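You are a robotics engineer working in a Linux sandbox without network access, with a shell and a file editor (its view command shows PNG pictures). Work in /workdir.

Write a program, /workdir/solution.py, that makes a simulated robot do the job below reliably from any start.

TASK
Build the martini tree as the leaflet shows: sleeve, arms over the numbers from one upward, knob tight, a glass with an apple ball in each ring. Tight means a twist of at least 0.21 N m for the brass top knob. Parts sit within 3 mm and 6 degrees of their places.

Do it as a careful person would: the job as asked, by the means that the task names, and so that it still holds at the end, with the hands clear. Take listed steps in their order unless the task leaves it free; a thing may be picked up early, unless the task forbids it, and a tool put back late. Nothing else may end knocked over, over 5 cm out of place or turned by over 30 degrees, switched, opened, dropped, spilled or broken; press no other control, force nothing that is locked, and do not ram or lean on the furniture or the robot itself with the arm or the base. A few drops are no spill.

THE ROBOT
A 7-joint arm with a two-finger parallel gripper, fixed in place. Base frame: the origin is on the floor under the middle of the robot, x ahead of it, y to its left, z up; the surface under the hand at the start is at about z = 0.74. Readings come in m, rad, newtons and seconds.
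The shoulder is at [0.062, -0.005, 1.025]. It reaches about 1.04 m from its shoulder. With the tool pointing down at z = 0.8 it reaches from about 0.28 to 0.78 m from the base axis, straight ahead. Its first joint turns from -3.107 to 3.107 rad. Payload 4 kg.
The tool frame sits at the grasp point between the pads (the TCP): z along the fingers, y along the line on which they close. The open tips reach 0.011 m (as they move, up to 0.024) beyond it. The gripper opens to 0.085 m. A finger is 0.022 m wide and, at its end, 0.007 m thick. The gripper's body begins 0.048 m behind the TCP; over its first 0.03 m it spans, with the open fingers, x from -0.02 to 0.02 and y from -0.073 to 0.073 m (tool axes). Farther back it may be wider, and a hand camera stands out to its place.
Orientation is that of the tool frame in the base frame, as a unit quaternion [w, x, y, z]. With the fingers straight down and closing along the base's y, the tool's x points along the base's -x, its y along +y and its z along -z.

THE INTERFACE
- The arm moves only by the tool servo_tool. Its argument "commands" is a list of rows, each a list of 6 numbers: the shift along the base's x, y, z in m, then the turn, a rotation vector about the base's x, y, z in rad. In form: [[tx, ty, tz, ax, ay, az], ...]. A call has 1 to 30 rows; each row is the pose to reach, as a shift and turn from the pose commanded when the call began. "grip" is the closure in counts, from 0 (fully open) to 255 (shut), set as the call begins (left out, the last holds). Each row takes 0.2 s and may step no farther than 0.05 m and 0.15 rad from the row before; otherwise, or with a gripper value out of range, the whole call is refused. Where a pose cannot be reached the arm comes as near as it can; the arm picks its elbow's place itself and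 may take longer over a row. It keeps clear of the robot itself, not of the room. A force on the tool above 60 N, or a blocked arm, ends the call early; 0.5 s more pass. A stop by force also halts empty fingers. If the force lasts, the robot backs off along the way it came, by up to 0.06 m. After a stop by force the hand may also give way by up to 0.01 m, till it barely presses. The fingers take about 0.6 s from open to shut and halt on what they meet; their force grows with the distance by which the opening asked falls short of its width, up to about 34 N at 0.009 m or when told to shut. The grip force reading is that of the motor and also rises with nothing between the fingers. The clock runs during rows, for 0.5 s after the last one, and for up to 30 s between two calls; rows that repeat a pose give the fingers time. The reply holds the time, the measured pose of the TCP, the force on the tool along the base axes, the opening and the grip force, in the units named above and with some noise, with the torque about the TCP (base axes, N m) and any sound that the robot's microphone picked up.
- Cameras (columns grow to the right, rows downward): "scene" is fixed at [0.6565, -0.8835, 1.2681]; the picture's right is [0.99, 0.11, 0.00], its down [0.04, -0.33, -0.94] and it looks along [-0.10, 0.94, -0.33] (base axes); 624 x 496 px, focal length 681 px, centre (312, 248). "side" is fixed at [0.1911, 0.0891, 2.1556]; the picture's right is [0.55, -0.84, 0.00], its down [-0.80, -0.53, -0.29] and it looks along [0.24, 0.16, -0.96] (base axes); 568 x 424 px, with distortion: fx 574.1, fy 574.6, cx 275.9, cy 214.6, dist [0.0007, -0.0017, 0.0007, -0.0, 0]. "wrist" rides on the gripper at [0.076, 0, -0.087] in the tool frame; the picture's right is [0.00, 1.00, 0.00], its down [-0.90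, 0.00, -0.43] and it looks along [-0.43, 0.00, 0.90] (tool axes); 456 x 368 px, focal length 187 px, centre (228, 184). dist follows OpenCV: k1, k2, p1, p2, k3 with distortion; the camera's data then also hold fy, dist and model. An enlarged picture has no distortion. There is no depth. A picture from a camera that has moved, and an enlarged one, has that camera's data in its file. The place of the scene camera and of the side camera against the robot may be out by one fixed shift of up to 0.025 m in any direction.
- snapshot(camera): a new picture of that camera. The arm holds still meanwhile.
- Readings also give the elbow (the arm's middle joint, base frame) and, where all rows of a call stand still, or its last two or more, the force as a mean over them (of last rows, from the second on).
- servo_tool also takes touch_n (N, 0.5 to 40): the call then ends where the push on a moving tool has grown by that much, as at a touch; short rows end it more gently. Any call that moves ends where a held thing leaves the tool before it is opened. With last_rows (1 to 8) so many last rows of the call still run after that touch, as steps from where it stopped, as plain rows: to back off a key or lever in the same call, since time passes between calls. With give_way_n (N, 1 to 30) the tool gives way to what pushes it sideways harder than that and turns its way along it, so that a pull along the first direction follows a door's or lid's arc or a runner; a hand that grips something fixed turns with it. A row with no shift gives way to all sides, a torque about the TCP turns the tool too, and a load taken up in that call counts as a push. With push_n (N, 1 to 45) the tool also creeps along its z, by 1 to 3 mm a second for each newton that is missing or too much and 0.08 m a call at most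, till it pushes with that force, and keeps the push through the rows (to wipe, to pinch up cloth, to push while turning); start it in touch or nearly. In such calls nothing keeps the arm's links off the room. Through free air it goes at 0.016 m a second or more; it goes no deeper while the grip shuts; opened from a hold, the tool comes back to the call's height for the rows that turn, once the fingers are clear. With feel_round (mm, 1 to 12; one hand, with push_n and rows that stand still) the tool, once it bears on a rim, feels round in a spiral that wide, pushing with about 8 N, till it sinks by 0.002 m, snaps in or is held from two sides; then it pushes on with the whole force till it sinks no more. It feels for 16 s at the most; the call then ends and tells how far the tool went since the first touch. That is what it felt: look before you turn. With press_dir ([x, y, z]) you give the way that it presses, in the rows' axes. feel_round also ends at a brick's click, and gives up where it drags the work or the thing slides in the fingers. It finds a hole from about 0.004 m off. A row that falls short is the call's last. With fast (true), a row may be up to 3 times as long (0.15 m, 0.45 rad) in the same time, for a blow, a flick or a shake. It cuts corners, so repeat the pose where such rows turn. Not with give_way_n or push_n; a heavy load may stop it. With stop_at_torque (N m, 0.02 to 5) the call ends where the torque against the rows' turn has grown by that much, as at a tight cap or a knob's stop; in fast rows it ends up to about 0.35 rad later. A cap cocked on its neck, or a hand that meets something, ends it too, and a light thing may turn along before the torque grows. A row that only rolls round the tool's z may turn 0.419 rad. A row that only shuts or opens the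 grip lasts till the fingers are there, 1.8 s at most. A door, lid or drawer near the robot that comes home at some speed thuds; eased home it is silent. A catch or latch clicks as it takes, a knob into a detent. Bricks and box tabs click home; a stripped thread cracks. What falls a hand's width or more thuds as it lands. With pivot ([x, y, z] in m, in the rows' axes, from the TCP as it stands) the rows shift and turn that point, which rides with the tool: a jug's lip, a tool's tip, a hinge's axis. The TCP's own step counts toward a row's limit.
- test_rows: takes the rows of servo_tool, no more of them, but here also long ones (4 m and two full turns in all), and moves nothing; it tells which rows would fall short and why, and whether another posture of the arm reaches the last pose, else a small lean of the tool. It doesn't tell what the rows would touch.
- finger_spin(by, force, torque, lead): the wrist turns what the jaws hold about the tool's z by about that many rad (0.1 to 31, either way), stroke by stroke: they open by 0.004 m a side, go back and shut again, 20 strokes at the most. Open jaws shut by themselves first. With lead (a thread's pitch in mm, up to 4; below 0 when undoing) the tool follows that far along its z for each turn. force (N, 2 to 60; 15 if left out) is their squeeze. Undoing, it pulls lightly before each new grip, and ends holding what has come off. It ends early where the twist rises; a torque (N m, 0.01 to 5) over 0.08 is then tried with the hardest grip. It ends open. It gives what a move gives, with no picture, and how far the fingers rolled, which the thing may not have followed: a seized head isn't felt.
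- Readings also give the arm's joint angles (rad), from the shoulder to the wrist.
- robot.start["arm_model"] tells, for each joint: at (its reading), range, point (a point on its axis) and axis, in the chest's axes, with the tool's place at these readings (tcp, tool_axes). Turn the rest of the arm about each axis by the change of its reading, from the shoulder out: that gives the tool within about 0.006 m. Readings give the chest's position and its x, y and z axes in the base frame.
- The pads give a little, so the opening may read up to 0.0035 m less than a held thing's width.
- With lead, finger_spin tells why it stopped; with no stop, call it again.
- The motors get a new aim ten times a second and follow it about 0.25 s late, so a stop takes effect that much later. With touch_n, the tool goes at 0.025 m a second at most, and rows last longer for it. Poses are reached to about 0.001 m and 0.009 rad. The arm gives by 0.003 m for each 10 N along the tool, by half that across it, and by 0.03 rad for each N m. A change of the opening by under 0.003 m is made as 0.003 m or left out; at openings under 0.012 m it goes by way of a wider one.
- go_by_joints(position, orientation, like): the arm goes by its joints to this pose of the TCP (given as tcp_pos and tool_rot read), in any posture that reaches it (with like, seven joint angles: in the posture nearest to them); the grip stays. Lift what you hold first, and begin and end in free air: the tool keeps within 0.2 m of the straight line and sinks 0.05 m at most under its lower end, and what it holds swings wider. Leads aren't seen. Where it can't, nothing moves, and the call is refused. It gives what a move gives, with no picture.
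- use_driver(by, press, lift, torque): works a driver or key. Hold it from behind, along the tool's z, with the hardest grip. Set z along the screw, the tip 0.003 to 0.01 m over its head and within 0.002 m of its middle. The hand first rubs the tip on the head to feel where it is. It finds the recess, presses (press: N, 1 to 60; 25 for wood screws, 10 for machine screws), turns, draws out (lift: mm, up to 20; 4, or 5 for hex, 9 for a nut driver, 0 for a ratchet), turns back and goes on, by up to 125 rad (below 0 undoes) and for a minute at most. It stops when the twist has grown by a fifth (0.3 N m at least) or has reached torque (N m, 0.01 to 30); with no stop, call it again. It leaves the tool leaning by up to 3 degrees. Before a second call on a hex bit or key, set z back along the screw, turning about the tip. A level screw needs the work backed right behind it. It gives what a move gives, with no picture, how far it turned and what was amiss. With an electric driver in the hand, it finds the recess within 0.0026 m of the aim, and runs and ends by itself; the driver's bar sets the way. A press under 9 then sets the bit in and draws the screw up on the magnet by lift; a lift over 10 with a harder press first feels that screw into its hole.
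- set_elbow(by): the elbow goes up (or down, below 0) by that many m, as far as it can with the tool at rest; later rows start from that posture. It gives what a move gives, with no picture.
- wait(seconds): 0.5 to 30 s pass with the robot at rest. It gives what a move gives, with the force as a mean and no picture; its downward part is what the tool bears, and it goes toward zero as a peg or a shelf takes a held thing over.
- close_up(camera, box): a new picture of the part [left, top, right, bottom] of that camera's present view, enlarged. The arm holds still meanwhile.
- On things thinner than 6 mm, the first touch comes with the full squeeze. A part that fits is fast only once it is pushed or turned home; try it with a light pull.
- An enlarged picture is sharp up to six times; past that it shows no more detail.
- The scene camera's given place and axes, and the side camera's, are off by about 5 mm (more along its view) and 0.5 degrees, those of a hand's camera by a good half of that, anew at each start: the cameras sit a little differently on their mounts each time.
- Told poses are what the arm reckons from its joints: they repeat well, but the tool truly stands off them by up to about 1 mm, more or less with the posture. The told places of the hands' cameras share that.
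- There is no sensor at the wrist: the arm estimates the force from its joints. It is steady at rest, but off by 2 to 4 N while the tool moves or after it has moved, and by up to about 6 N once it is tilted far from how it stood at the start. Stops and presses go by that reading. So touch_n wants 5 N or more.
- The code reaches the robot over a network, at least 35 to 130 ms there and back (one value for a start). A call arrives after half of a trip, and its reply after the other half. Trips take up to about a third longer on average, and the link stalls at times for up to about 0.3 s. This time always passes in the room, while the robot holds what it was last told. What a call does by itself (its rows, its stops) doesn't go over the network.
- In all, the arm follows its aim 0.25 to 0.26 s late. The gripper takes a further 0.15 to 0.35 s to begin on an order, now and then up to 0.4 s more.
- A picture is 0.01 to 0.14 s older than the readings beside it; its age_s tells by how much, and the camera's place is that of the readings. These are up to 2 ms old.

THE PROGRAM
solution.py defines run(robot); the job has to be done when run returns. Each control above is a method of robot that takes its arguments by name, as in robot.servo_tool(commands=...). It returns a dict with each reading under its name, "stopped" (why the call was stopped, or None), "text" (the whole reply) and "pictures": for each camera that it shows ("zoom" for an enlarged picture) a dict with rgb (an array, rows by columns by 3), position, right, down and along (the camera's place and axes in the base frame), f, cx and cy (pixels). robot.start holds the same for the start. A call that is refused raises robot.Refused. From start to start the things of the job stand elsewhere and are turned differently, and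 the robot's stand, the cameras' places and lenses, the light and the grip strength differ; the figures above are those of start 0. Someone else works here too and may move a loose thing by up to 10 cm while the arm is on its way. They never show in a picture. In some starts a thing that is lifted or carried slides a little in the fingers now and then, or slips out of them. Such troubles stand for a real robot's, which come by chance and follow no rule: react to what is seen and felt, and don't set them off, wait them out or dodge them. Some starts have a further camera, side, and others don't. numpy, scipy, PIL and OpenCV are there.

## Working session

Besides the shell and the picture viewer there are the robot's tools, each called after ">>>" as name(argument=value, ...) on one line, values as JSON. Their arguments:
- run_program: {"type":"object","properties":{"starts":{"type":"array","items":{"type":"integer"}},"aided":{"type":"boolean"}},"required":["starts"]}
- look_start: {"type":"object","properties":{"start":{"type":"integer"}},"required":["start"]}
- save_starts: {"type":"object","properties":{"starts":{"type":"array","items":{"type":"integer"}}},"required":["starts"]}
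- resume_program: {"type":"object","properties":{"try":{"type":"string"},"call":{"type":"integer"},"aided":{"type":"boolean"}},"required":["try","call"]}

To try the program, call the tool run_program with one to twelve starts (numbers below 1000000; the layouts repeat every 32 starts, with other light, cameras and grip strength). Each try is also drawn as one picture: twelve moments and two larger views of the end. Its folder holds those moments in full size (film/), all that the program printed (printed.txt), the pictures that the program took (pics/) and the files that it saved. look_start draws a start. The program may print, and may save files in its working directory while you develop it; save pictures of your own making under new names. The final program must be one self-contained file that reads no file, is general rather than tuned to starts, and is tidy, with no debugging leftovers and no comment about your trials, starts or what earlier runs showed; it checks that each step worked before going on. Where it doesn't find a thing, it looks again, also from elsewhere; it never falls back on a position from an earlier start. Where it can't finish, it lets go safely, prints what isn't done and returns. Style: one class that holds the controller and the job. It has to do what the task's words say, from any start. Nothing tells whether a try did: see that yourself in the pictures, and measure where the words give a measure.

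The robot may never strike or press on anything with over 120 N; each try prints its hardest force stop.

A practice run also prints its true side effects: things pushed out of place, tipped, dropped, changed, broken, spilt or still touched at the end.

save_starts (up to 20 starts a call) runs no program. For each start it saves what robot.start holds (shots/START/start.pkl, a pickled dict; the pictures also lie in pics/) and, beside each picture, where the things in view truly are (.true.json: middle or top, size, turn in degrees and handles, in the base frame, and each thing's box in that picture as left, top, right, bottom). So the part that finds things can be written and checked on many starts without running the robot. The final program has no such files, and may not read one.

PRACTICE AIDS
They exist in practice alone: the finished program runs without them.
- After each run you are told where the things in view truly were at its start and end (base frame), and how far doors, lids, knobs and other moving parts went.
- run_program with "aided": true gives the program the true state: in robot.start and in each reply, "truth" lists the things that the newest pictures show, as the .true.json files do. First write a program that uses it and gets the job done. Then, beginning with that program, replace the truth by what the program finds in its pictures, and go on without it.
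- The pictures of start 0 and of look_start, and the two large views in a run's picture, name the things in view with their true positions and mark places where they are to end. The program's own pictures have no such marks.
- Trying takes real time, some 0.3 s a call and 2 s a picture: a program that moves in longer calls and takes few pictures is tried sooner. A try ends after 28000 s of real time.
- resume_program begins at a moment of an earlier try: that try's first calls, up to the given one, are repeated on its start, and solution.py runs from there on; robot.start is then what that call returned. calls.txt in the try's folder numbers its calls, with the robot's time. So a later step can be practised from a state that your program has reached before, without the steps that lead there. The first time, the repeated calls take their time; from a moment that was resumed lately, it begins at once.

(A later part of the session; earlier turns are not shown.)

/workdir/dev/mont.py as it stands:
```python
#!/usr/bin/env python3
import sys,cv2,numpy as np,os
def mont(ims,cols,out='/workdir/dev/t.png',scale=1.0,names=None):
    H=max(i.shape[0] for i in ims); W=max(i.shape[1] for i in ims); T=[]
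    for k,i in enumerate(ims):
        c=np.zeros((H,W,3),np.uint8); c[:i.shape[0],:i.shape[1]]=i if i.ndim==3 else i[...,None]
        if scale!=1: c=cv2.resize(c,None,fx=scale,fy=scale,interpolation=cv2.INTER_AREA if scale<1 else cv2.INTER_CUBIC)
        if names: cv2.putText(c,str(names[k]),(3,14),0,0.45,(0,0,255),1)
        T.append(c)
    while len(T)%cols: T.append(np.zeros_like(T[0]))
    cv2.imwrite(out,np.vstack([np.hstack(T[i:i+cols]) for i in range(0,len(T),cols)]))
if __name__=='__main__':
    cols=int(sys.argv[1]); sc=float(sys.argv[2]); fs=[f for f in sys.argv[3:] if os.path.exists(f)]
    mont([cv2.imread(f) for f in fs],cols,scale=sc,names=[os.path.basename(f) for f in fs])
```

```bash
cd /workdir/dev; cut -c1-330 ../runs/010_start0/log.txt | tail -32; python see.py 010 1-6
```

```text
  74   83.0   go_by_joints  {} -> p[ 691.9  139.8 1099.8] F[ 0.6  0.8 -1.7] T[ -8. -19. -23.] w85.1/0
  81   87.0 STOCK a0.91[199. 458. 756.]<0 a0.87[237. 507. 757.]<0 a0.86[312. 605. 757.]<0 a0.85[344. 676. 757.]<0 a0.81[274. 556. 757.]<0 s0.86[358. 509. 784.]<0 g0.78[664. 234. 798.]<0 g0.77[727. 291. 798.]<0 g0.75[723. 167. 798.]<0 g0.71[600. 178. 798.]<1 g0.69[826. 228. 799.]<0 b0.84[627.  22. 758.]<0 b0.76[671. 101. 762.]<0 
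  81   87.0 CHECKPOINT ck81 the survey real 96 cpu 37
  81   87.0 STEP sleeve 1
  81   87.0 PICK sleeve at [358.2 508.6 783.5] cost 0.4 lean 48 
  82   87.0   go_by_joints  {} -> p[ 671.1  134.1 1144.3] F[ 0.3  1.  -1. ] T[ 11. -24. -29.] w85.1/0
  83  118.6   go_by_joints  {} -> p[362.5 498.4 950.2] F[ 0.4  2.4 -1.5] T[ 17. -25.  28.] w85.1/0
  84  124.2   go_by_joints  {} -> p[362.5 498.3 890.4] F[ 1.1  3.2 -1. ] T[-11.  -6.  30.] w85.1/0
  86  126.5   servo_tool [0. 0. 0. 0. 0. 0.] {'grip': 138} -> p[362.5 498.5 890.9] F[ 1.1  3.1 -1. ] T[-10.  -4.  31.] w39.5/0
  86  126.5      TEXT joints allow a turn about the tool's z of: [5.236, -2.618]
  87  127.8 SEE 1 arm 0.84  d[ 0.5  0.8 -0.9] r[-0.1  0.  -0.1] at[350.4 576.6 748.1] tilt 0.1
  88  127.8 SEE 2 sleeve 0.91  d[0.4 0.9 0.4] r[ 0.7  0.2 -0.3] at[358.6 510.  748.9] tilt 0.8
  89  127.8   servo_tool [  0.7   0.5 -55.2  11.1   4.3   0.2] {} -> p[362.7 502.9 858.8] F[-0.7  2.9 -1.2] T[  7. -30.   9.] w39.5/0 STOP stopped in row 4: the arm was blocked (hand on something outside); the commanded pose is now the measured one
  89  127.8      TEXT joints allow a turn about the tool's z of: [5.411, -2.618] | the wrist leant on something, up to 15 N | stops so far: 1 | stopped in row 4: the arm was blocked (hand on something outside); the commanded pose is now the measured one
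  89  129.2 Traceback (most recent call last):
  File "solution.py", line 1499, in run
    exec(CONFIG.get('code', 'builder.build()'), globals() | {'builder': builder, 'b': builder})
    ~~~~^^^^^^^^^^^^^^^^^^^^^^^^^^^^^^^^^^^^^^^^^^^^^^^^^^^^^^^^^^^^^^^^^^^^^^^^^^^^^^^^^^^^^^^
  File "<string>", line 1, in <module>
  File "solution.py", line 1402, in build
    step()
    ~~~~^^
  File "solution.py", line 1375, in mount
    self.pick(self.choose(kind, number))
    ~~~~~~~~~^^^^^^^^^^^^^^^^^^^^^^^^^^^
  File "solution.py", line 1485, in pick
    super().pick(plan); self.checkpoint('picked')
    ~~~~~~~~~~~~^^^^^^
  File "solution.py", line 1302, in pick
    raise Mishap(f"the hand met something on its way to the {thing.kind}")
<run_path>.Mishap: the hand met something on its way to the sleeve
Traceback (most recent call last):
  File "/workdir/dev/see.py", line 17, in <module>
    mont([overlay(v,scale=sc,label=f'{n} {v.kind} {v.score:.2f}') for n in ns for v in [seen(run,n)]],cols)
                                                                                        ~~~~^^^^^^^
  File "/workdir/dev/see.py", line 6, in seen
    d=pickle.load(open(glob.glob(f'/workdir/runs/{run}*/'+(f'see{int(n):03d}' if str(n).isdigit() else n)+'.pkl')[0],'rb')); d['image']=cv2.imdecode(d['image'],1).astype(np.float32); v=Record(**d); v.edges,v.noise=edge_field(v.image); v.planes=None
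                       ~~~~~~~~~~~~~~~~~~~~~~~~~~~~~~~~~~~~~~~~~~~~~~~~~~~~~~~~~~~~~~~~~~~~~~~~~~~~~~~~~~~~~~~~~~^^^
IndexError: list index out of range
```

View /workdir/runs/010_start0/film.png

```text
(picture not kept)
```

```bash
cd /workdir/dev; ls ../runs/010_start0/film; python - <<'E'
import cv2,glob
from mont import mont
fs=sorted(glob.glob('/workdir/runs/010_start0/film/*'))
mont([cv2.imread(f)[60:400,150:520] for f in fs[-7:]],4,names=[f.split('/')[-1] for f in fs[-7:]],scale=1.25)
E
cut -c1-200 ../runs/010_start0/log.txt | head -30; grep -n "truly\|base middle" -r ../runs/009_start*/printed.txt | head -3
```

```text
00_0s.png
01_9s.png
02_21s.png
03_29s.png
04_35s.png
05_57s.png
06_63s.png
07_74s.png
08_80s.png
09_86s.png
10_125s.png
11_129s.png
   0    0.0 STEP the base
   1    0.0   servo_tool [ 0.   0.  99.9  0.   0.   0. ] {} -> p[ 471.1  270.  1120.2] F[ 0.   0.4 -0.1] T[ 14. -27.  -4.] w85.1/0
   1    0.0      TEXT joints allow a turn about the tool's z of: [6.283, -0.698]
   2    1.8   go_by_joints  {} -> p[ 492.1  193.5 1169.4] F[ 0.5  0.  -1. ] T[  1. -12. -23.] w85.1/0
   8   10.4   go_by_joints  {} -> p[ 427.6  391.9 1113.9] F[ 0.8 -0.4 -0.8] T[ 29.  -8. -10.] w85.1/0
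  13   16.2   go_by_joints  {} -> p[ 460.5  368.1 1115.9] F[ 0.   0.3 -0.7] T[ 12. -27. -11.] w85.1/0
  18   22.4   go_by_joints  {} -> p[ 456.1  354.  1156.7] F[ 0.7  1.3 -1.4] T[-20. -13. -15.] w85.1/0
  19   28.9   go_by_joints  {} -> p[ 461.9  337.1 1111.4] F[ 1.   1.2 -1.6] T[-6.  0.  7.] w85.1/0
  23   36.1 CALIBRATED True [ 1.1 -4.1  5.9 -3.1  4.4  4.7] base [485.6 397.1 739.3]
  23   36.1 CHECKPOINT ck23 the base real 21 cpu 2
  23   36.1 STEP the survey
  24   36.1   go_by_joints  {} -> p[ 643.6  103.7 1136.6] F[ 0.2  1.7 -0.1] T[-21. -25. -27.] w85.1/0
  32   41.9   go_by_joints  {} -> p[ 430.2  304.9 1135.6] F[ 0.6  0.7 -1.4] T[  1. -31. -11.] w85.1/0
  40   58.4   go_by_joints  {} -> p[ 193.1  559.4 1135.3] F[ 0.3  1.1 -0.1] T[  5. -21. -26.] w85.1/0
  48   63.8   go_by_joints  {} -> p[ 217.8  589.  1159.9] F[ 0.7  0.1 -1.1] T[  4. -17.  -6.] w85.1/0
  49   68.5   go_by_joints  {} -> p[ 226.   624.9 1099.9] F[ 0.6  0.3 -0.9] T[  1.  -8. -20.] w85.1/0
  57   73.8   go_by_joints  {} -> p[ 337.7  454.2 1099.6] F[ 0.1  0.5 -0.4] T[  6. -22. -20.] w85.1/0
  65   77.9   go_by_joints  {} -> p[ 452.5  380.4 1153.8] F[ 0.2  1.  -1.7] T[-14. -21. -12.] w85.1/0
  66   80.0   go_by_joints  {} -> p[ 542.3  278.9 1100. ] F[-0.1  1.6 -0.9] T[ -4. -32. -28.] w85.1/0
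  74   83.0   go_by_joints  {} -> p[ 691.9  139.8 1099.8] F[ 0.6  0.8 -1.7] T[ -8. -19. -23.] w85.1/0
  81   87.0 STOCK a0.91[199. 458. 756.]<0 a0.87[237. 507. 757.]<0 a0.86[312. 605. 757.]<0 a0.85[344. 676. 757.]<0 a0.81[274. 556. 757.]<0 s0.86[358. 509. 784.]<0 g0.78[664. 234. 798.]<0 g0.77[727. 291
  81   87.0 CHECKPOINT ck81 the survey real 96 cpu 37
  81   87.0 STEP sleeve 1
  81   87.0 PICK sleeve at [358.2 508.6 783.5] cost 0.4 lean 48 
  82   87.0   go_by_joints  {} -> p[ 671.1  134.1 1144.3] F[ 0.3  1.  -1. ] T[ 11. -24. -29.] w85.1/0
  83  118.6   go_by_joints  {} -> p[362.5 498.4 950.2] F[ 0.4  2.4 -1.5] T[ 17. -25.  28.] w85.1/0
  84  124.2   go_by_joints  {} -> p[362.5 498.3 890.4] F[ 1.1  3.2 -1. ] T[-11.  -6.  30.] w85.1/0
  86  126.5   servo_tool [0. 0. 0. 0. 0. 0.] {'grip': 138} -> p[362.5 498.5 890.9] F[ 1.1  3.1 -1. ] T[-10.  -4.  31.] w39.5/0
  86  126.5      TEXT joints allow a turn about the tool's z of: [5.236, -2.618]
  87  127.8 SEE 1 arm 0.84  d[ 0.5  0.8 -0.9] r[-0.1  0.  -0.1] at[350.4 576.6 748.1] tilt 0.1
```

View /workdir/dev/t.png

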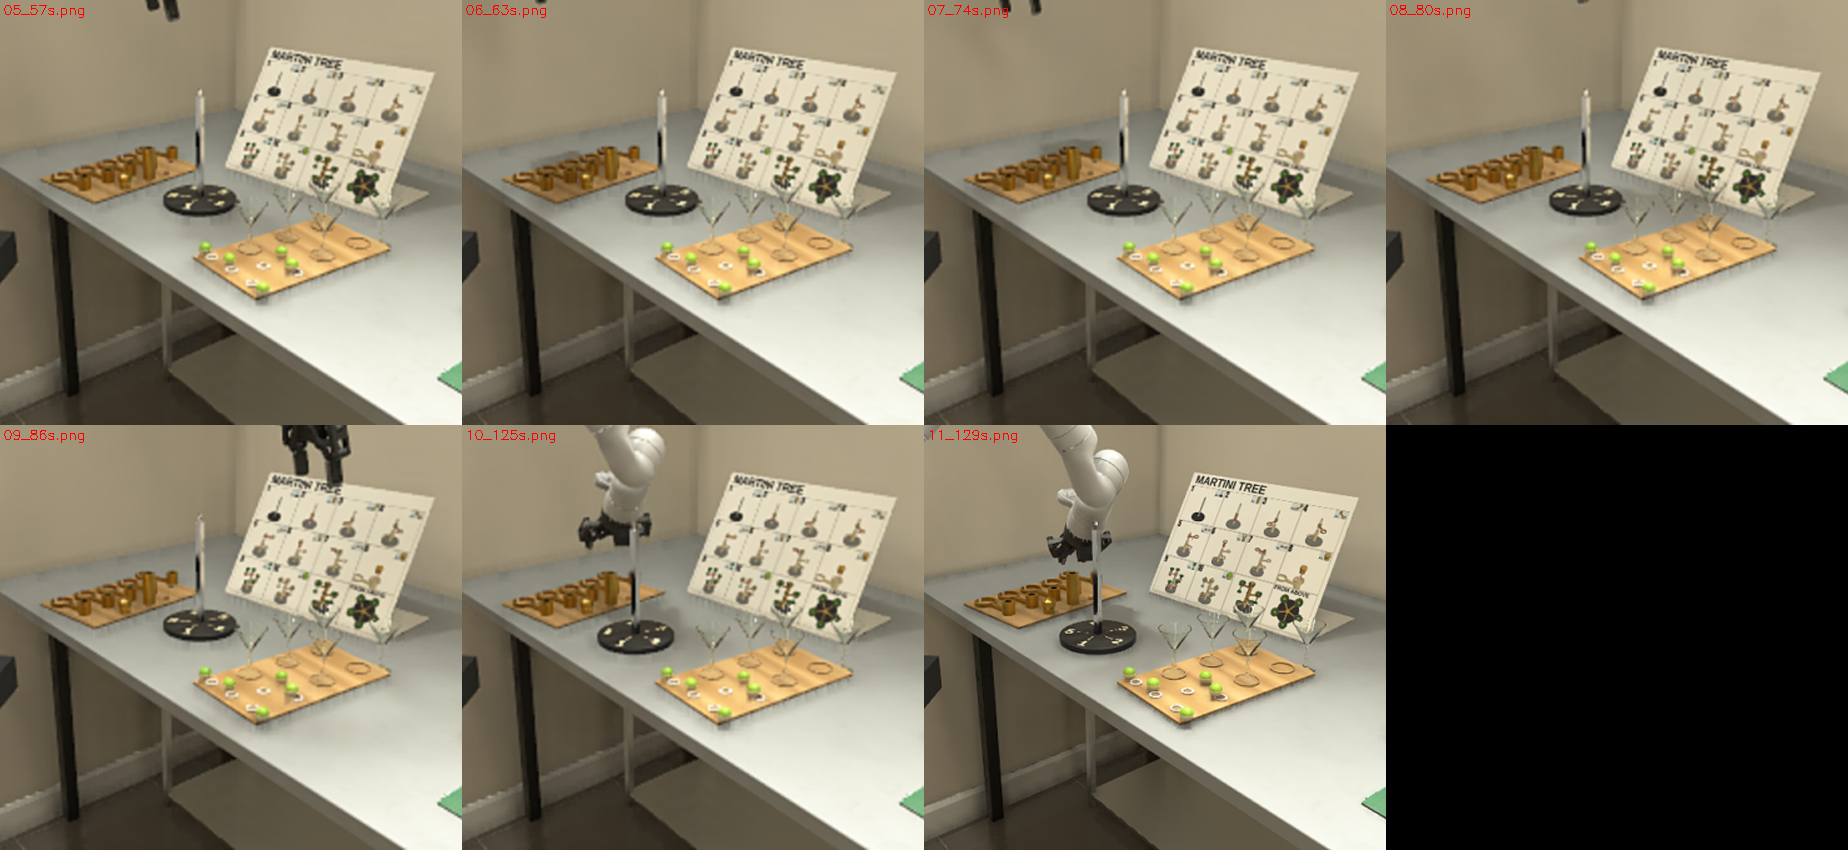

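```bash
cd /workdir; wc -l dev/p*.py; cat dev/p1_head.py
```

```text
  390 dev/p1_head.py
  395 dev/p2_see.py
   55 dev/p3_grip.py
  167 dev/p4_move.py
  149 dev/p5_look.py
  128 dev/p6_plan.py
  122 dev/p7_job.py
 1406 total
"""Builds the martini tree: sleeve, five arms, knob, five glasses and five apple balls.

Everything is found with the hand camera by fitting the parts' outlines to its pictures.  Grips and
routes are planned against what was seen, and every step is looked at before the next one begins.
Lengths are in metres, poses are 4 x 4 matrices in the base frame.
"""
from contextlib import suppress
from functools import lru_cache, partial
from itertools import combinations, islice, product
from types import SimpleNamespace as Record

import cv2
import numpy as np
from numpy.linalg import inv, norm
from scipy.optimize import linear_sum_assignment
from scipy.spatial import ConvexHull, cKDTree
from scipy.spatial.transform import Rotation

DEG = np.pi / 180
UP = np.array([0.0, 0.0, 1.0])

# The room and the kit.  A part's origin is the middle of its underside (a ball's is its centre).
TABLE, BOARD = 0.740, 0.008
DISC, SHOULDER, ROD_TOP, ROD_FLAT, BORE_FLAT = 0.0145, 0.2205, 0.237, 0.0069, 0.00723
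SLEEVE, HUB, HUB_RADIUS = 0.070, 0.028, 0.014
RING_AT, RING_INNER, RING_OUTER, RING_TOP, BAR = 0.085, 0.0205, 0.0245, 0.008, 0.0045
RIM, RIM_RADIUS, GLASS_WAIST, BALL, BALL_SEAT = 0.085, 0.028, 0.073, 0.011, 0.0635
PITCH_MM, TIGHT = 1.25, 0.21
KIT = {"arm": 5, "sleeve": 1, "glass": 5, "ball": 5, "knob": 1}
SURE = {"base": 0.5, "arm": 0.62, "sleeve": 0.55, "glass": 0.46, "ball": 0.5, "knob": 0.55}  # least score of a fit
PROFILES = {  # (radius, height) of the turned shapes
    "base": [(0.0746, 0), (0.0745, DISC - 0.0005)],
    "sleeve": [(HUB_RADIUS, 0), (HUB_RADIUS, SLEEVE)],
    "arm": [(HUB_RADIUS, 0), (HUB_RADIUS, HUB)],
    "knob": [(0.012, 0), (0.012, 0.013), (0.015, 0.016), (0.015, 0.028), (0.007, 0.0335), (0, 0.035)],
    "glass": [(0.019, 0), (0.019, 0.002), (0.005, 0.005), (0.003, 0.009), (0.003, 0.045), (RIM_RADIUS, RIM)],
    "ball": [(BALL * np.cos(a), BALL * np.sin(a)) for a in np.linspace(-np.pi / 2, np.pi / 2, 9)],
}
DIGITS = (".###.. ####.. ..##.. ..##.. ..##.. ..##.. ..##.. ######", ".####. ##..## ....## ...##. ..##.. .##... ##.... ######",
          ".####. ##..## ....## ..###. ....## ....## ##..## .####.", "...##. ..###. ..###. .#.##. ##.##. ###### ...##. ...##.",
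          "###### ##.... ##.... #####. ....## ....## ##..## .####.")
MIDDLE = {"base": (0, 0, DISC), "sleeve": (0, 0, SLEEVE / 2), "arm": (0.0475, 0, 0.008),
          "knob": (0, 0, 0.018), "glass": (0, 0, 0.05), "ball": (0, 0, 0)}
# Ways to lie on level ground: roll and pitch in degrees, and the number of headings.
USUAL = {"arm": [(0, 0, 72)], "sleeve": [(0, 0, 1), (0, 90, 36)], "glass": [(0, 0, 1), (0, 84, 60)], "ball": [(0, 0, 1)],
         "knob": [(0, 0, 1), (0, 90, 20), (0, 77, 20), (0, 110, 20), (0, 138, 16)]}
UNUSUAL = {"arm": [(0, 11, 60), (0, -12, 60), (17, 0, 60), (-17, 0, 60), (180, -11, 60), (90, -7, 60), (-90, -7, 60)],
           "sleeve": [(0, 82, 36), (0, 12, 12)], "glass": [(0, 180, 1), (0, 77, 60), (0, 91, 60), (0, 12, 12)],
           "knob": [(0, 124, 18), (0, 160, 10), (0, 180, 1), (0, 20, 8)]}
PARKED = {"arm": [(0, 0, 18)], "sleeve": [(0, 0, 1), (0, 180, 1), (0, 90, 12)], "glass": [(0, 0, 1), (0, 84, 12)],
          "ball": [(0, 0, 1)], "knob": [(0, 0, 1), (0, 90, 12)]}


class Mishap(Exception):
    """A step did not go as planned; it is worth another try."""


# ---------------------------------------------------------------------------------------- geometry

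def pose(origin=(0, 0, 0), axes=None):
    result = np.zeros(np.shape(origin)[:-1] + (4, 4)) + np.eye(4)
    result[..., :3, 3] = origin
    if axes is not None:
        result[..., :3, :3] = axes
    return result


def turn(axis, angle):
    """Pose or poses turned about the axis "x", "y" or "z"."""
    i, j = {"x": (1, 2), "y": (2, 0), "z": (0, 1)}[axis]
    result = np.zeros(np.shape(angle) + (4, 4)) + np.eye(4)
    result[..., i, i] = result[..., j, j] = np.cos(angle)
    result[..., j, i] = np.sin(angle)
    result[..., i, j] = -np.sin(angle)
    return result


def shifted(start, shift=(0, 0, 0), twist=(0, 0, 0), about=None):
    """The pose after a shift and a turn about a point (its origin unless given), in base axes."""
    about = start[:3, 3] if about is None else about
    return pose(about + shift, cv2.Rodrigues(np.array(twist, float))[0]) @ pose(-about) @ start


def difference(start, end):
    """Shift and rotation vector that lead from one pose to the other."""
    return np.r_[end[:3, 3] - start[:3, 3], Rotation.from_matrix(end[:3, :3] @ start[:3, :3].T).as_rotvec()]


def carry(frame, points):
    return np.asarray(points) @ frame[:3, :3].T + frame[:3, 3]


def unit(vectors):
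    return vectors / (norm(vectors, axis=-1, keepdims=True) + 1e-12)


def heading(angle):
    return np.stack([np.cos(angle), np.sin(angle), np.zeros_like(angle)], -1)


# ------------------------------------------------------------------------------------------ shapes

def circle(radius, height, x=0.0, gap=0.0):
    """Points and tangents, side by side, round a level circle."""
    angles = np.linspace(gap, 2 * np.pi - gap, int(np.clip(radius * 3500, 16, 120)), endpoint=False)
    return np.c_[radius * heading(angles) + (x, 0, height), heading(angles + np.pi / 2)]


def line(start, end, step=0.0018):
    start, end = np.array(start, float), np.array(end, float)
    count = int(np.clip(norm(end - start) / step, 2, 40))
    share = (np.arange(count)[:, None] + 0.75) / (count + 0.5)
    return np.c_[start + share * (end - start), np.tile(unit(end - start), (count, 1))]


def corners(flat, height):
    """Corners of the pentagon that has a flat towards x."""
    return heading((36 + 72 * np.arange(5)) * DEG) * flat / np.cos(36 * DEG) + height * UP


def pentagon(flat, height):
    points = corners(flat, height)
    return np.vstack([line(points[i - 1], points[i], 0.0012) for i in range(5)])


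def flanks(profile, eye):
    """The lines along which the eye grazes a turned shape."""
    lines = [np.zeros((0, 6))]
    for (r0, z0), (r1, z1) in zip(profile, profile[1:]):
        cosine = (r0 + (r1 - r0) / (z1 - z0) * (eye[2] - z0)) / (norm(eye[:2]) + 1e-9)
        if abs(cosine) < 0.95 and z1 - z0 > 0.0025:
            for side in (-1, 1):
                out = heading(np.arctan2(eye[1], eye[0]) + side * np.arccos(cosine))
                lines.append(line(r0 * out + z0 * UP, r1 * out + z1 * UP))
    return np.vstack(lines)


def solid(kind, points, skin=0.0002):
    """Whether points in a part's frame lie in it, deeper than the skin."""
    x, y, z = np.moveaxis(points, -1, 0)
    radii, heights = np.transpose(PROFILES[kind])
    radius = np.hypot(x, y)
    inside = (radius < np.interp(z, heights, radii) - skin) & (z > heights[0] + skin) & (z < heights[-1] - skin)
    if kind == "arm":
        ring = np.hypot(x - RING_AT, y)
        flat = (abs(y) < BAR - skin) & (x > 0) & (x < RING_AT - RING_INNER - skin)
        flat |= (ring > RING_INNER + skin) & (ring < RING_OUTER - skin)
        inside |= flat & (z > skin) & (z < RING_TOP - skin)
    if kind == "base":
        across = radius * np.cos((np.arctan2(y, x) + 36 * DEG) % (72 * DEG) - 36 * DEG)
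        inside |= (z > 0) & np.where(z < SHOULDER - skin, across < ROD_FLAT - skin,
                                     (radius < 0.004 - skin) & (z < ROD_TOP - 0.001))
    return inside


def outline(kind, eye):
    """Points and tangents on the edges of a part that an eye at this place in its frame sees."""
    profile = PROFILES[kind]
    if kind == "ball":
        facing = Rotation.align_vectors(eye, UP)[0].as_matrix()
        rim = circle(BALL * np.sqrt(1 - (BALL / norm(eye)) ** 2), BALL ** 2 / norm(eye))
        return np.c_[rim[:, :3] @ facing.T, rim[:, 3:] @ facing.T]
    if kind == "glass":
        rims = [circle(RIM_RADIUS, RIM), circle(0.0264, RIM)[::2], circle(0.019, 0.001)[::2]]
        return np.vstack(rims + [flanks(profile[3:], eye)])
    edges = [flanks(profile, eye)] + [circle(*corner) for corner in profile[:4]]
    if kind in ("sleeve", "arm"):
        edges += [pentagon(BORE_FLAT, height) for _, height in profile]
    if kind == "knob":
        edges.append(circle(0.0043, 0))
    if kind == "arm":
        for height in (0, RING_TOP):
            edges += [circle(radius, height, RING_AT, 0.3)[::2] for radius in (RING_INNER, RING_OUTER)]
            edges += [line((0.015, y, height), (0.06, y, height)) for y in (-BAR, BAR)]
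    if kind == "base":
        edges += [pentagon(ROD_FLAT, SHOULDER), circle(0.003, ROD_TOP)]
        edges += [line(top - 0.06 * UP, top, 0.003) for top in corners(ROD_FLAT, SHOULDER)]
        for angle in 72 * DEG * np.arange(5):
            marks = carry(turn("z", angle), [(x, y, DISC) for y in (-0.00095, 0.00095) for x in (0.0193, 0.0407)])
            edges += [line(*marks[:2]), line(*marks[2:])]
    edges = np.vstack(edges)
    steps = np.r_[np.linspace(0.0006, 0.03, 24), np.linspace(0.036, 0.24 if kind == "base" else 0.08, 16)]
    rays = edges[:, None, :3] + steps[:, None] * unit(eye - edges[:, :3])[:, None]
    return edges[~solid(kind, rays).any(1)]


@lru_cache(maxsize=None)
def sketch(kind, x, y, z):
    """A fixed number of outline points for an eye in the rounded direction x, y, z."""
    edges = outline(kind, 0.45 * unit(np.array([x, y, z + 0.01])) + MIDDLE[kind])
    return edges[np.linspace(0, len(edges) - 1, 64).astype(int)]


@lru_cache(maxsize=None)
def cloud(kind):
    """Points on the surface of a part, for the planning of moves."""
    profile = np.array(PROFILES[kind])
    if kind == "base":
        profile = np.r_[profile, [(0.0085, DISC), (0.0085, SHOULDER), (0.004, SHOULDER), (0.004, ROD_TOP)]]
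    if kind in ("sleeve", "arm"):
        profile = np.r_[profile, [(0.008, profile[-1, 1])]]
    length = np.r_[0, np.cumsum(norm(np.diff(profile, axis=0), axis=1))]
    along = np.union1d(length, np.arange(0, length[-1], 0.004))
    rings = zip(*(np.interp(along, length, column) for column in profile.T))
    points = [circle(radius, height)[::1 if radius > 0.04 else 2, :3] for radius, height in rings]
    if kind == "arm":
        for height in (0, RING_TOP):
            points.append(circle(RING_OUTER, height, RING_AT)[::2, :3])
            points += [line((0.012, y, height), (0.062, y, height), 0.003)[:, :3] for y in (-BAR, BAR)]
    return np.vstack(points)


def middle(thing):
    return carry(thing.pose, MIDDLE[thing.kind])


def surface(thing):
    return carry(thing.pose, cloud(thing.kind))


@lru_cache(maxsize=8)
def search_tree(poses, kinds, fixtures):
    """A search tree over the surfaces of parts and further points; poses and points come as bytes."""
    parts = [carry(frame, cloud(kind)) for frame, kind in zip(np.frombuffer(poses).reshape(-1, 4, 4), kinds)]
    return cKDTree(np.vstack(parts + [np.frombuffer(fixtures).reshape(-1, 3), SHOULDER_AT]), balanced_tree=False)


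def overlap(first, second):
    """Whether two things, as they were seen, reach too far into each other to be both there."""
    return norm(middle(first) - middle(second)) < 0.15 and any(
        solid(one.kind, carry(inv(one.pose), np.vstack([surface(other), middle(other)])), 0.003).any()
        for one, other in ((first, second), (second, first)))


# -------------------------------------------------------------------------------- the hand and arm

OPEN = 0.085
POINT_DOWN = turn("y", np.pi)
SHOULDER_AT, LINKS = np.array([0.06, 0.0, 1.025]), (0.4208, 0.3144, 0.3095)
JOINT_LIMITS = np.array([3.054, 2.199, 3.054, 2.53, 3.054, 2.042, 3.054])
SWIVELS = np.array([0, -15, 15, -30, 30, -50, 50] * 2) * DEG


def fingertip(opening):
    """How far the fingers reach beyond the TCP."""
    return np.sqrt(0.0571 ** 2 - (opening / 2 - 0.0055) ** 2) - 0.0326


def hand_blocks(opening):
    """The hand as rows of x0, x1, y0, y1, z0, z1 and corner radius, in the tool frame with y mirrored."""
    y, tip = opening / 2, fingertip(opening)
    return np.array([
        (-0.011, 0.011, y, y + 0.008, tip - 0.038, tip, 0),                    # pad
        (-0.009, 0.009, y, y + 0.014, tip - 0.040, tip - 0.012, 0),            # back of the finger
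        (-0.0195, 0.0195, y + 0.001, y + 0.016, tip - 0.058, tip - 0.040, 0),  # inner knuckle
        (-0.015, 0.015, y + 0.012, y + 0.033, tip - 0.060, tip - 0.038, 0),    # outer knuckle
        (-0.02, 0.02, -0.01, min(y + 0.047, 0.075), -0.100, -0.048, 0),        # palm and links
        (-0.0375, 0.0375, -0.0375, 0.0375, -0.250, -0.088, 0.0375),            # housing
        (-0.048, 0.048, -0.048, 0.048, -0.360, -0.250, 0.048),                 # wrist
        (-0.053, -0.029, -0.016, 0.016, -0.123, -0.085, 0),                    # connector box
        (0.060, 0.096, -0.016, 0.016, -0.122, -0.089, 0),                      # camera
        (0.030, 0.070, -0.010, 0.010, -0.140, -0.108, 0),                      # its bracket
        (0.030, 0.075, -0.047, 0.047, -0.170, -0.142, 0),                      # the arm's sensor head
    ])


def hand_corners(opening):
    """The corners of the hand's blocks, with a fourth column of ones."""
    return np.array([(x, side * block[3], z, 1) for block in hand_blocks(opening)
                     for x, z, side in product(block[0:2], block[4:6], (-1, 1))])


def pad_edges(opening):
    """The edges of the two pads that the hand camera sees against the background."""
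    tip, edges = fingertip(opening), []
    for side in (-1, 1):
        y = side * (opening / 2 + 0.00012)
        edges += [line((-0.011, y, tip - 0.034), (-0.011, y, tip - 0.008), 0.0007),
                  line((-0.005, y, tip), (0.005, y, tip), 0.0005),
                  line((0.0087, y + side * 0.002, tip), (0.0087, y + side * 0.005, tip), 0.0003)]
    return np.vstack(edges)


def hand_distance(points, opening):
    """Distance to the hand of points given in the tool frame."""
    blocks = hand_blocks(opening)
    low, high, rounding = blocks[:, 0:6:2], blocks[:, 1:6:2], blocks[:, 6]
    mirrored = np.c_[points[:, 0], abs(points[:, 1]), points[:, 2]][:, None]
    x, y, z = np.moveaxis(np.maximum(low - mirrored, mirrored - high), -1, 0)
    across = np.hypot(np.maximum(x + rounding, 0), np.maximum(y + rounding, 0)) - rounding
    return np.hypot(np.maximum(across, 0), np.maximum(z, 0)).min(1)


def behind_hand(eye, points, opening, margin):
    """Whether the fingers or the palm hide these points from the eye; all in the tool frame."""
    blocks = hand_blocks(opening)[:5]
    low, high = blocks[:, 0:6:2] - margin, blocks[:, 1:6:2] + margin
    hidden, rays = np.zeros(len(points), bool), points - eye
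    near = rays[:, 0] * (0.03 - eye[2]) < rays[:, 2] * (0.015 + margin - eye[0])
    for mirror in ((1, 1, 1), (1, -1, 1)):
        first, second = ((side - eye * mirror) / (rays[near, None] * mirror + 1e-9) for side in (low, high))
        enters, leaves = np.minimum(first, second).max(2), np.maximum(first, second).min(2)
        hidden[near] |= ((enters < leaves) & (enters < 1) & (leaves > 0)).any(1)
    return hidden


def forward(joints):
    """Elbow, wrist centre and tool pose for joint angles."""
    q = np.moveaxis(np.asarray(joints), -1, 0)
    elbow = pose(SHOULDER_AT) @ turn("z", q[0]) @ turn("y", q[1]) @ pose(LINKS[0] * UP)
    wrist = elbow @ turn("z", -q[2]) @ turn("y", q[3]) @ pose(LINKS[1] * UP)
    tool = wrist @ turn("z", -q[4]) @ turn("y", q[5]) @ turn("z", np.pi - q[6]) @ pose(LINKS[2] * UP)
    return elbow[..., :3, 3], wrist[..., :3, 3], tool


def inverse(tools):
    """Joint angles for tool poses: one set for each swivel of the elbow and each flip of the wrist."""
    tools = np.asarray(tools)[..., None, :, :]
    upper, lower, hand = LINKS
    wrist = tools[..., :3, 3] - hand * tools[..., :3, 2] - SHOULDER_AT
    span, out = np.clip(norm(wrist, axis=-1, keepdims=True), 0.15, upper + lower - 1e-5), unit(wrist)
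    up = unit(UP - out * out[..., 2:])
    along = (span ** 2 + upper ** 2 - lower ** 2) / (2 * span)
    bulge = np.cos(SWIVELS)[:, None] * up + np.sin(SWIVELS)[:, None] * np.cross(out, up)
    elbow = along * out + np.sqrt(upper ** 2 - along ** 2) * bulge
    q1, q2 = np.arctan2(elbow[..., 1], elbow[..., 0]), np.arccos(np.clip(elbow[..., 2] / upper, -1, 1))
    axes = turn("z", q1) @ turn("y", q2)
    forearm = np.einsum("...ji,...j->...i", axes[..., :3, :3], unit(span * out - elbow))
    q3, q4 = -np.arctan2(forearm[..., 1], forearm[..., 0]), np.arccos(np.clip(forearm[..., 2], -1, 1))
    rest = np.swapaxes(axes @ turn("z", -q3) @ turn("y", q4), -1, -2) @ tools @ turn("z", np.pi)
    flip = np.repeat([1, -1], len(SWIVELS) // 2)
    q5 = -np.arctan2(flip * rest[..., 1, 2], flip * rest[..., 0, 2])
    q7 = -np.arctan2(flip * rest[..., 2, 1], -flip * rest[..., 2, 0])
    return np.stack([q1, q2, q3, q4, q5, flip * np.arccos(np.clip(rest[..., 2, 2], -1, 1)), q7], -1)


def mast_distance(joints):
    """How far the middle line of the arm keeps from the robot's own mast and the head on it."""
    elbow, wrist, tool = forward(joints)
    points = np.concatenate([np.linspace(SHOULDER_AT, elbow, 4), np.linspace(elbow, wrist, 4)[1:],
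                             np.linspace(wrist, tool[..., :3, 3], 4)[1:]])
    mast = norm(points[..., :2] - (-0.06, 0.18), axis=-1) - 0.03
    head = norm(np.maximum(abs(points - (-0.04, 0.18, 1.515)) - (0.11, 0.10, 0.045), 0), axis=-1)
    return np.minimum(mast, head).min(0)


def postures(paths, current):
    """For each path of tool poses: the best joint angles along it and their cost (inf: out of reach)."""
    q = inverse(paths)
    room = JOINT_LIMITS - abs(q)
    room[..., 1] = np.minimum(room[..., 1], q[..., 1] + 0.05)
    room[..., 2] = 2.0 - abs(q[..., 2])
    room[..., 3] = np.minimum(room[..., 3], q[..., 3] - 0.1)
    room[..., 5] = np.minimum(room[..., 5], abs(q[..., 5]) - 0.1)
    room = room.min(1)
    cost = 0.6 * abs(SWIVELS) + 3 * np.maximum(0.45 - room, 0).sum(-1) + 0.06 * abs(q[:, 0] - current).sum(-1)
    cost += 0.4 * (q[:, 0, :, 5] < 0) + 0.3 * abs(q[:, 0, :, 2])
    from_mast = mast_distance(q).min(1)
    cost += 30 * np.maximum(0.11 - from_mast, 0)
    cost[(room.min(-1) < 0.12) | (from_mast < 0.065) | (abs(np.diff(q, axis=1)) > 1.2).any((1, 3))] = np.inf
    best, index = cost.argmin(1), np.arange(len(q))
    return q[index, :, best], cost[index, best]


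# ---------------------------------------------------------------------------------------- pictures

MARGIN = 100  # blank pixels round the edge planes


def project(view, points):
    """Column and row of points in a view."""
    local = (points - view.camera[:3, 3]) @ view.camera[:3, :3]
    return view.focal * local[..., :2] / np.maximum(local[..., 2:], 1e-3) + view.centre


def in_sight(view, points, border=3, margin=0.001):
    """Whether points are in the picture and not behind the hand."""
    pixels = project(view, points)
    seen = ((pixels > border) & (pixels < np.array(view.image.shape[1::-1]) - 1 - border)).all(1)
    local = inv(view.tool)
    seen[seen] = ~behind_hand(carry(local, view.camera[:3, 3]), carry(local, points[seen]), view.opening, margin)
    return seen


def sample(image, pixels):
    """Interpolated values of an image at an array of columns and rows."""
    flat = pixels.reshape(len(pixels), -1, 2).astype(np.float32)
    values = cv2.remap(image, flat[..., 0], flat[..., 1], cv2.INTER_LINEAR, borderMode=cv2.BORDER_REPLICATE)
    return values.reshape(pixels.shape[:-1] + image.shape[2:])
```

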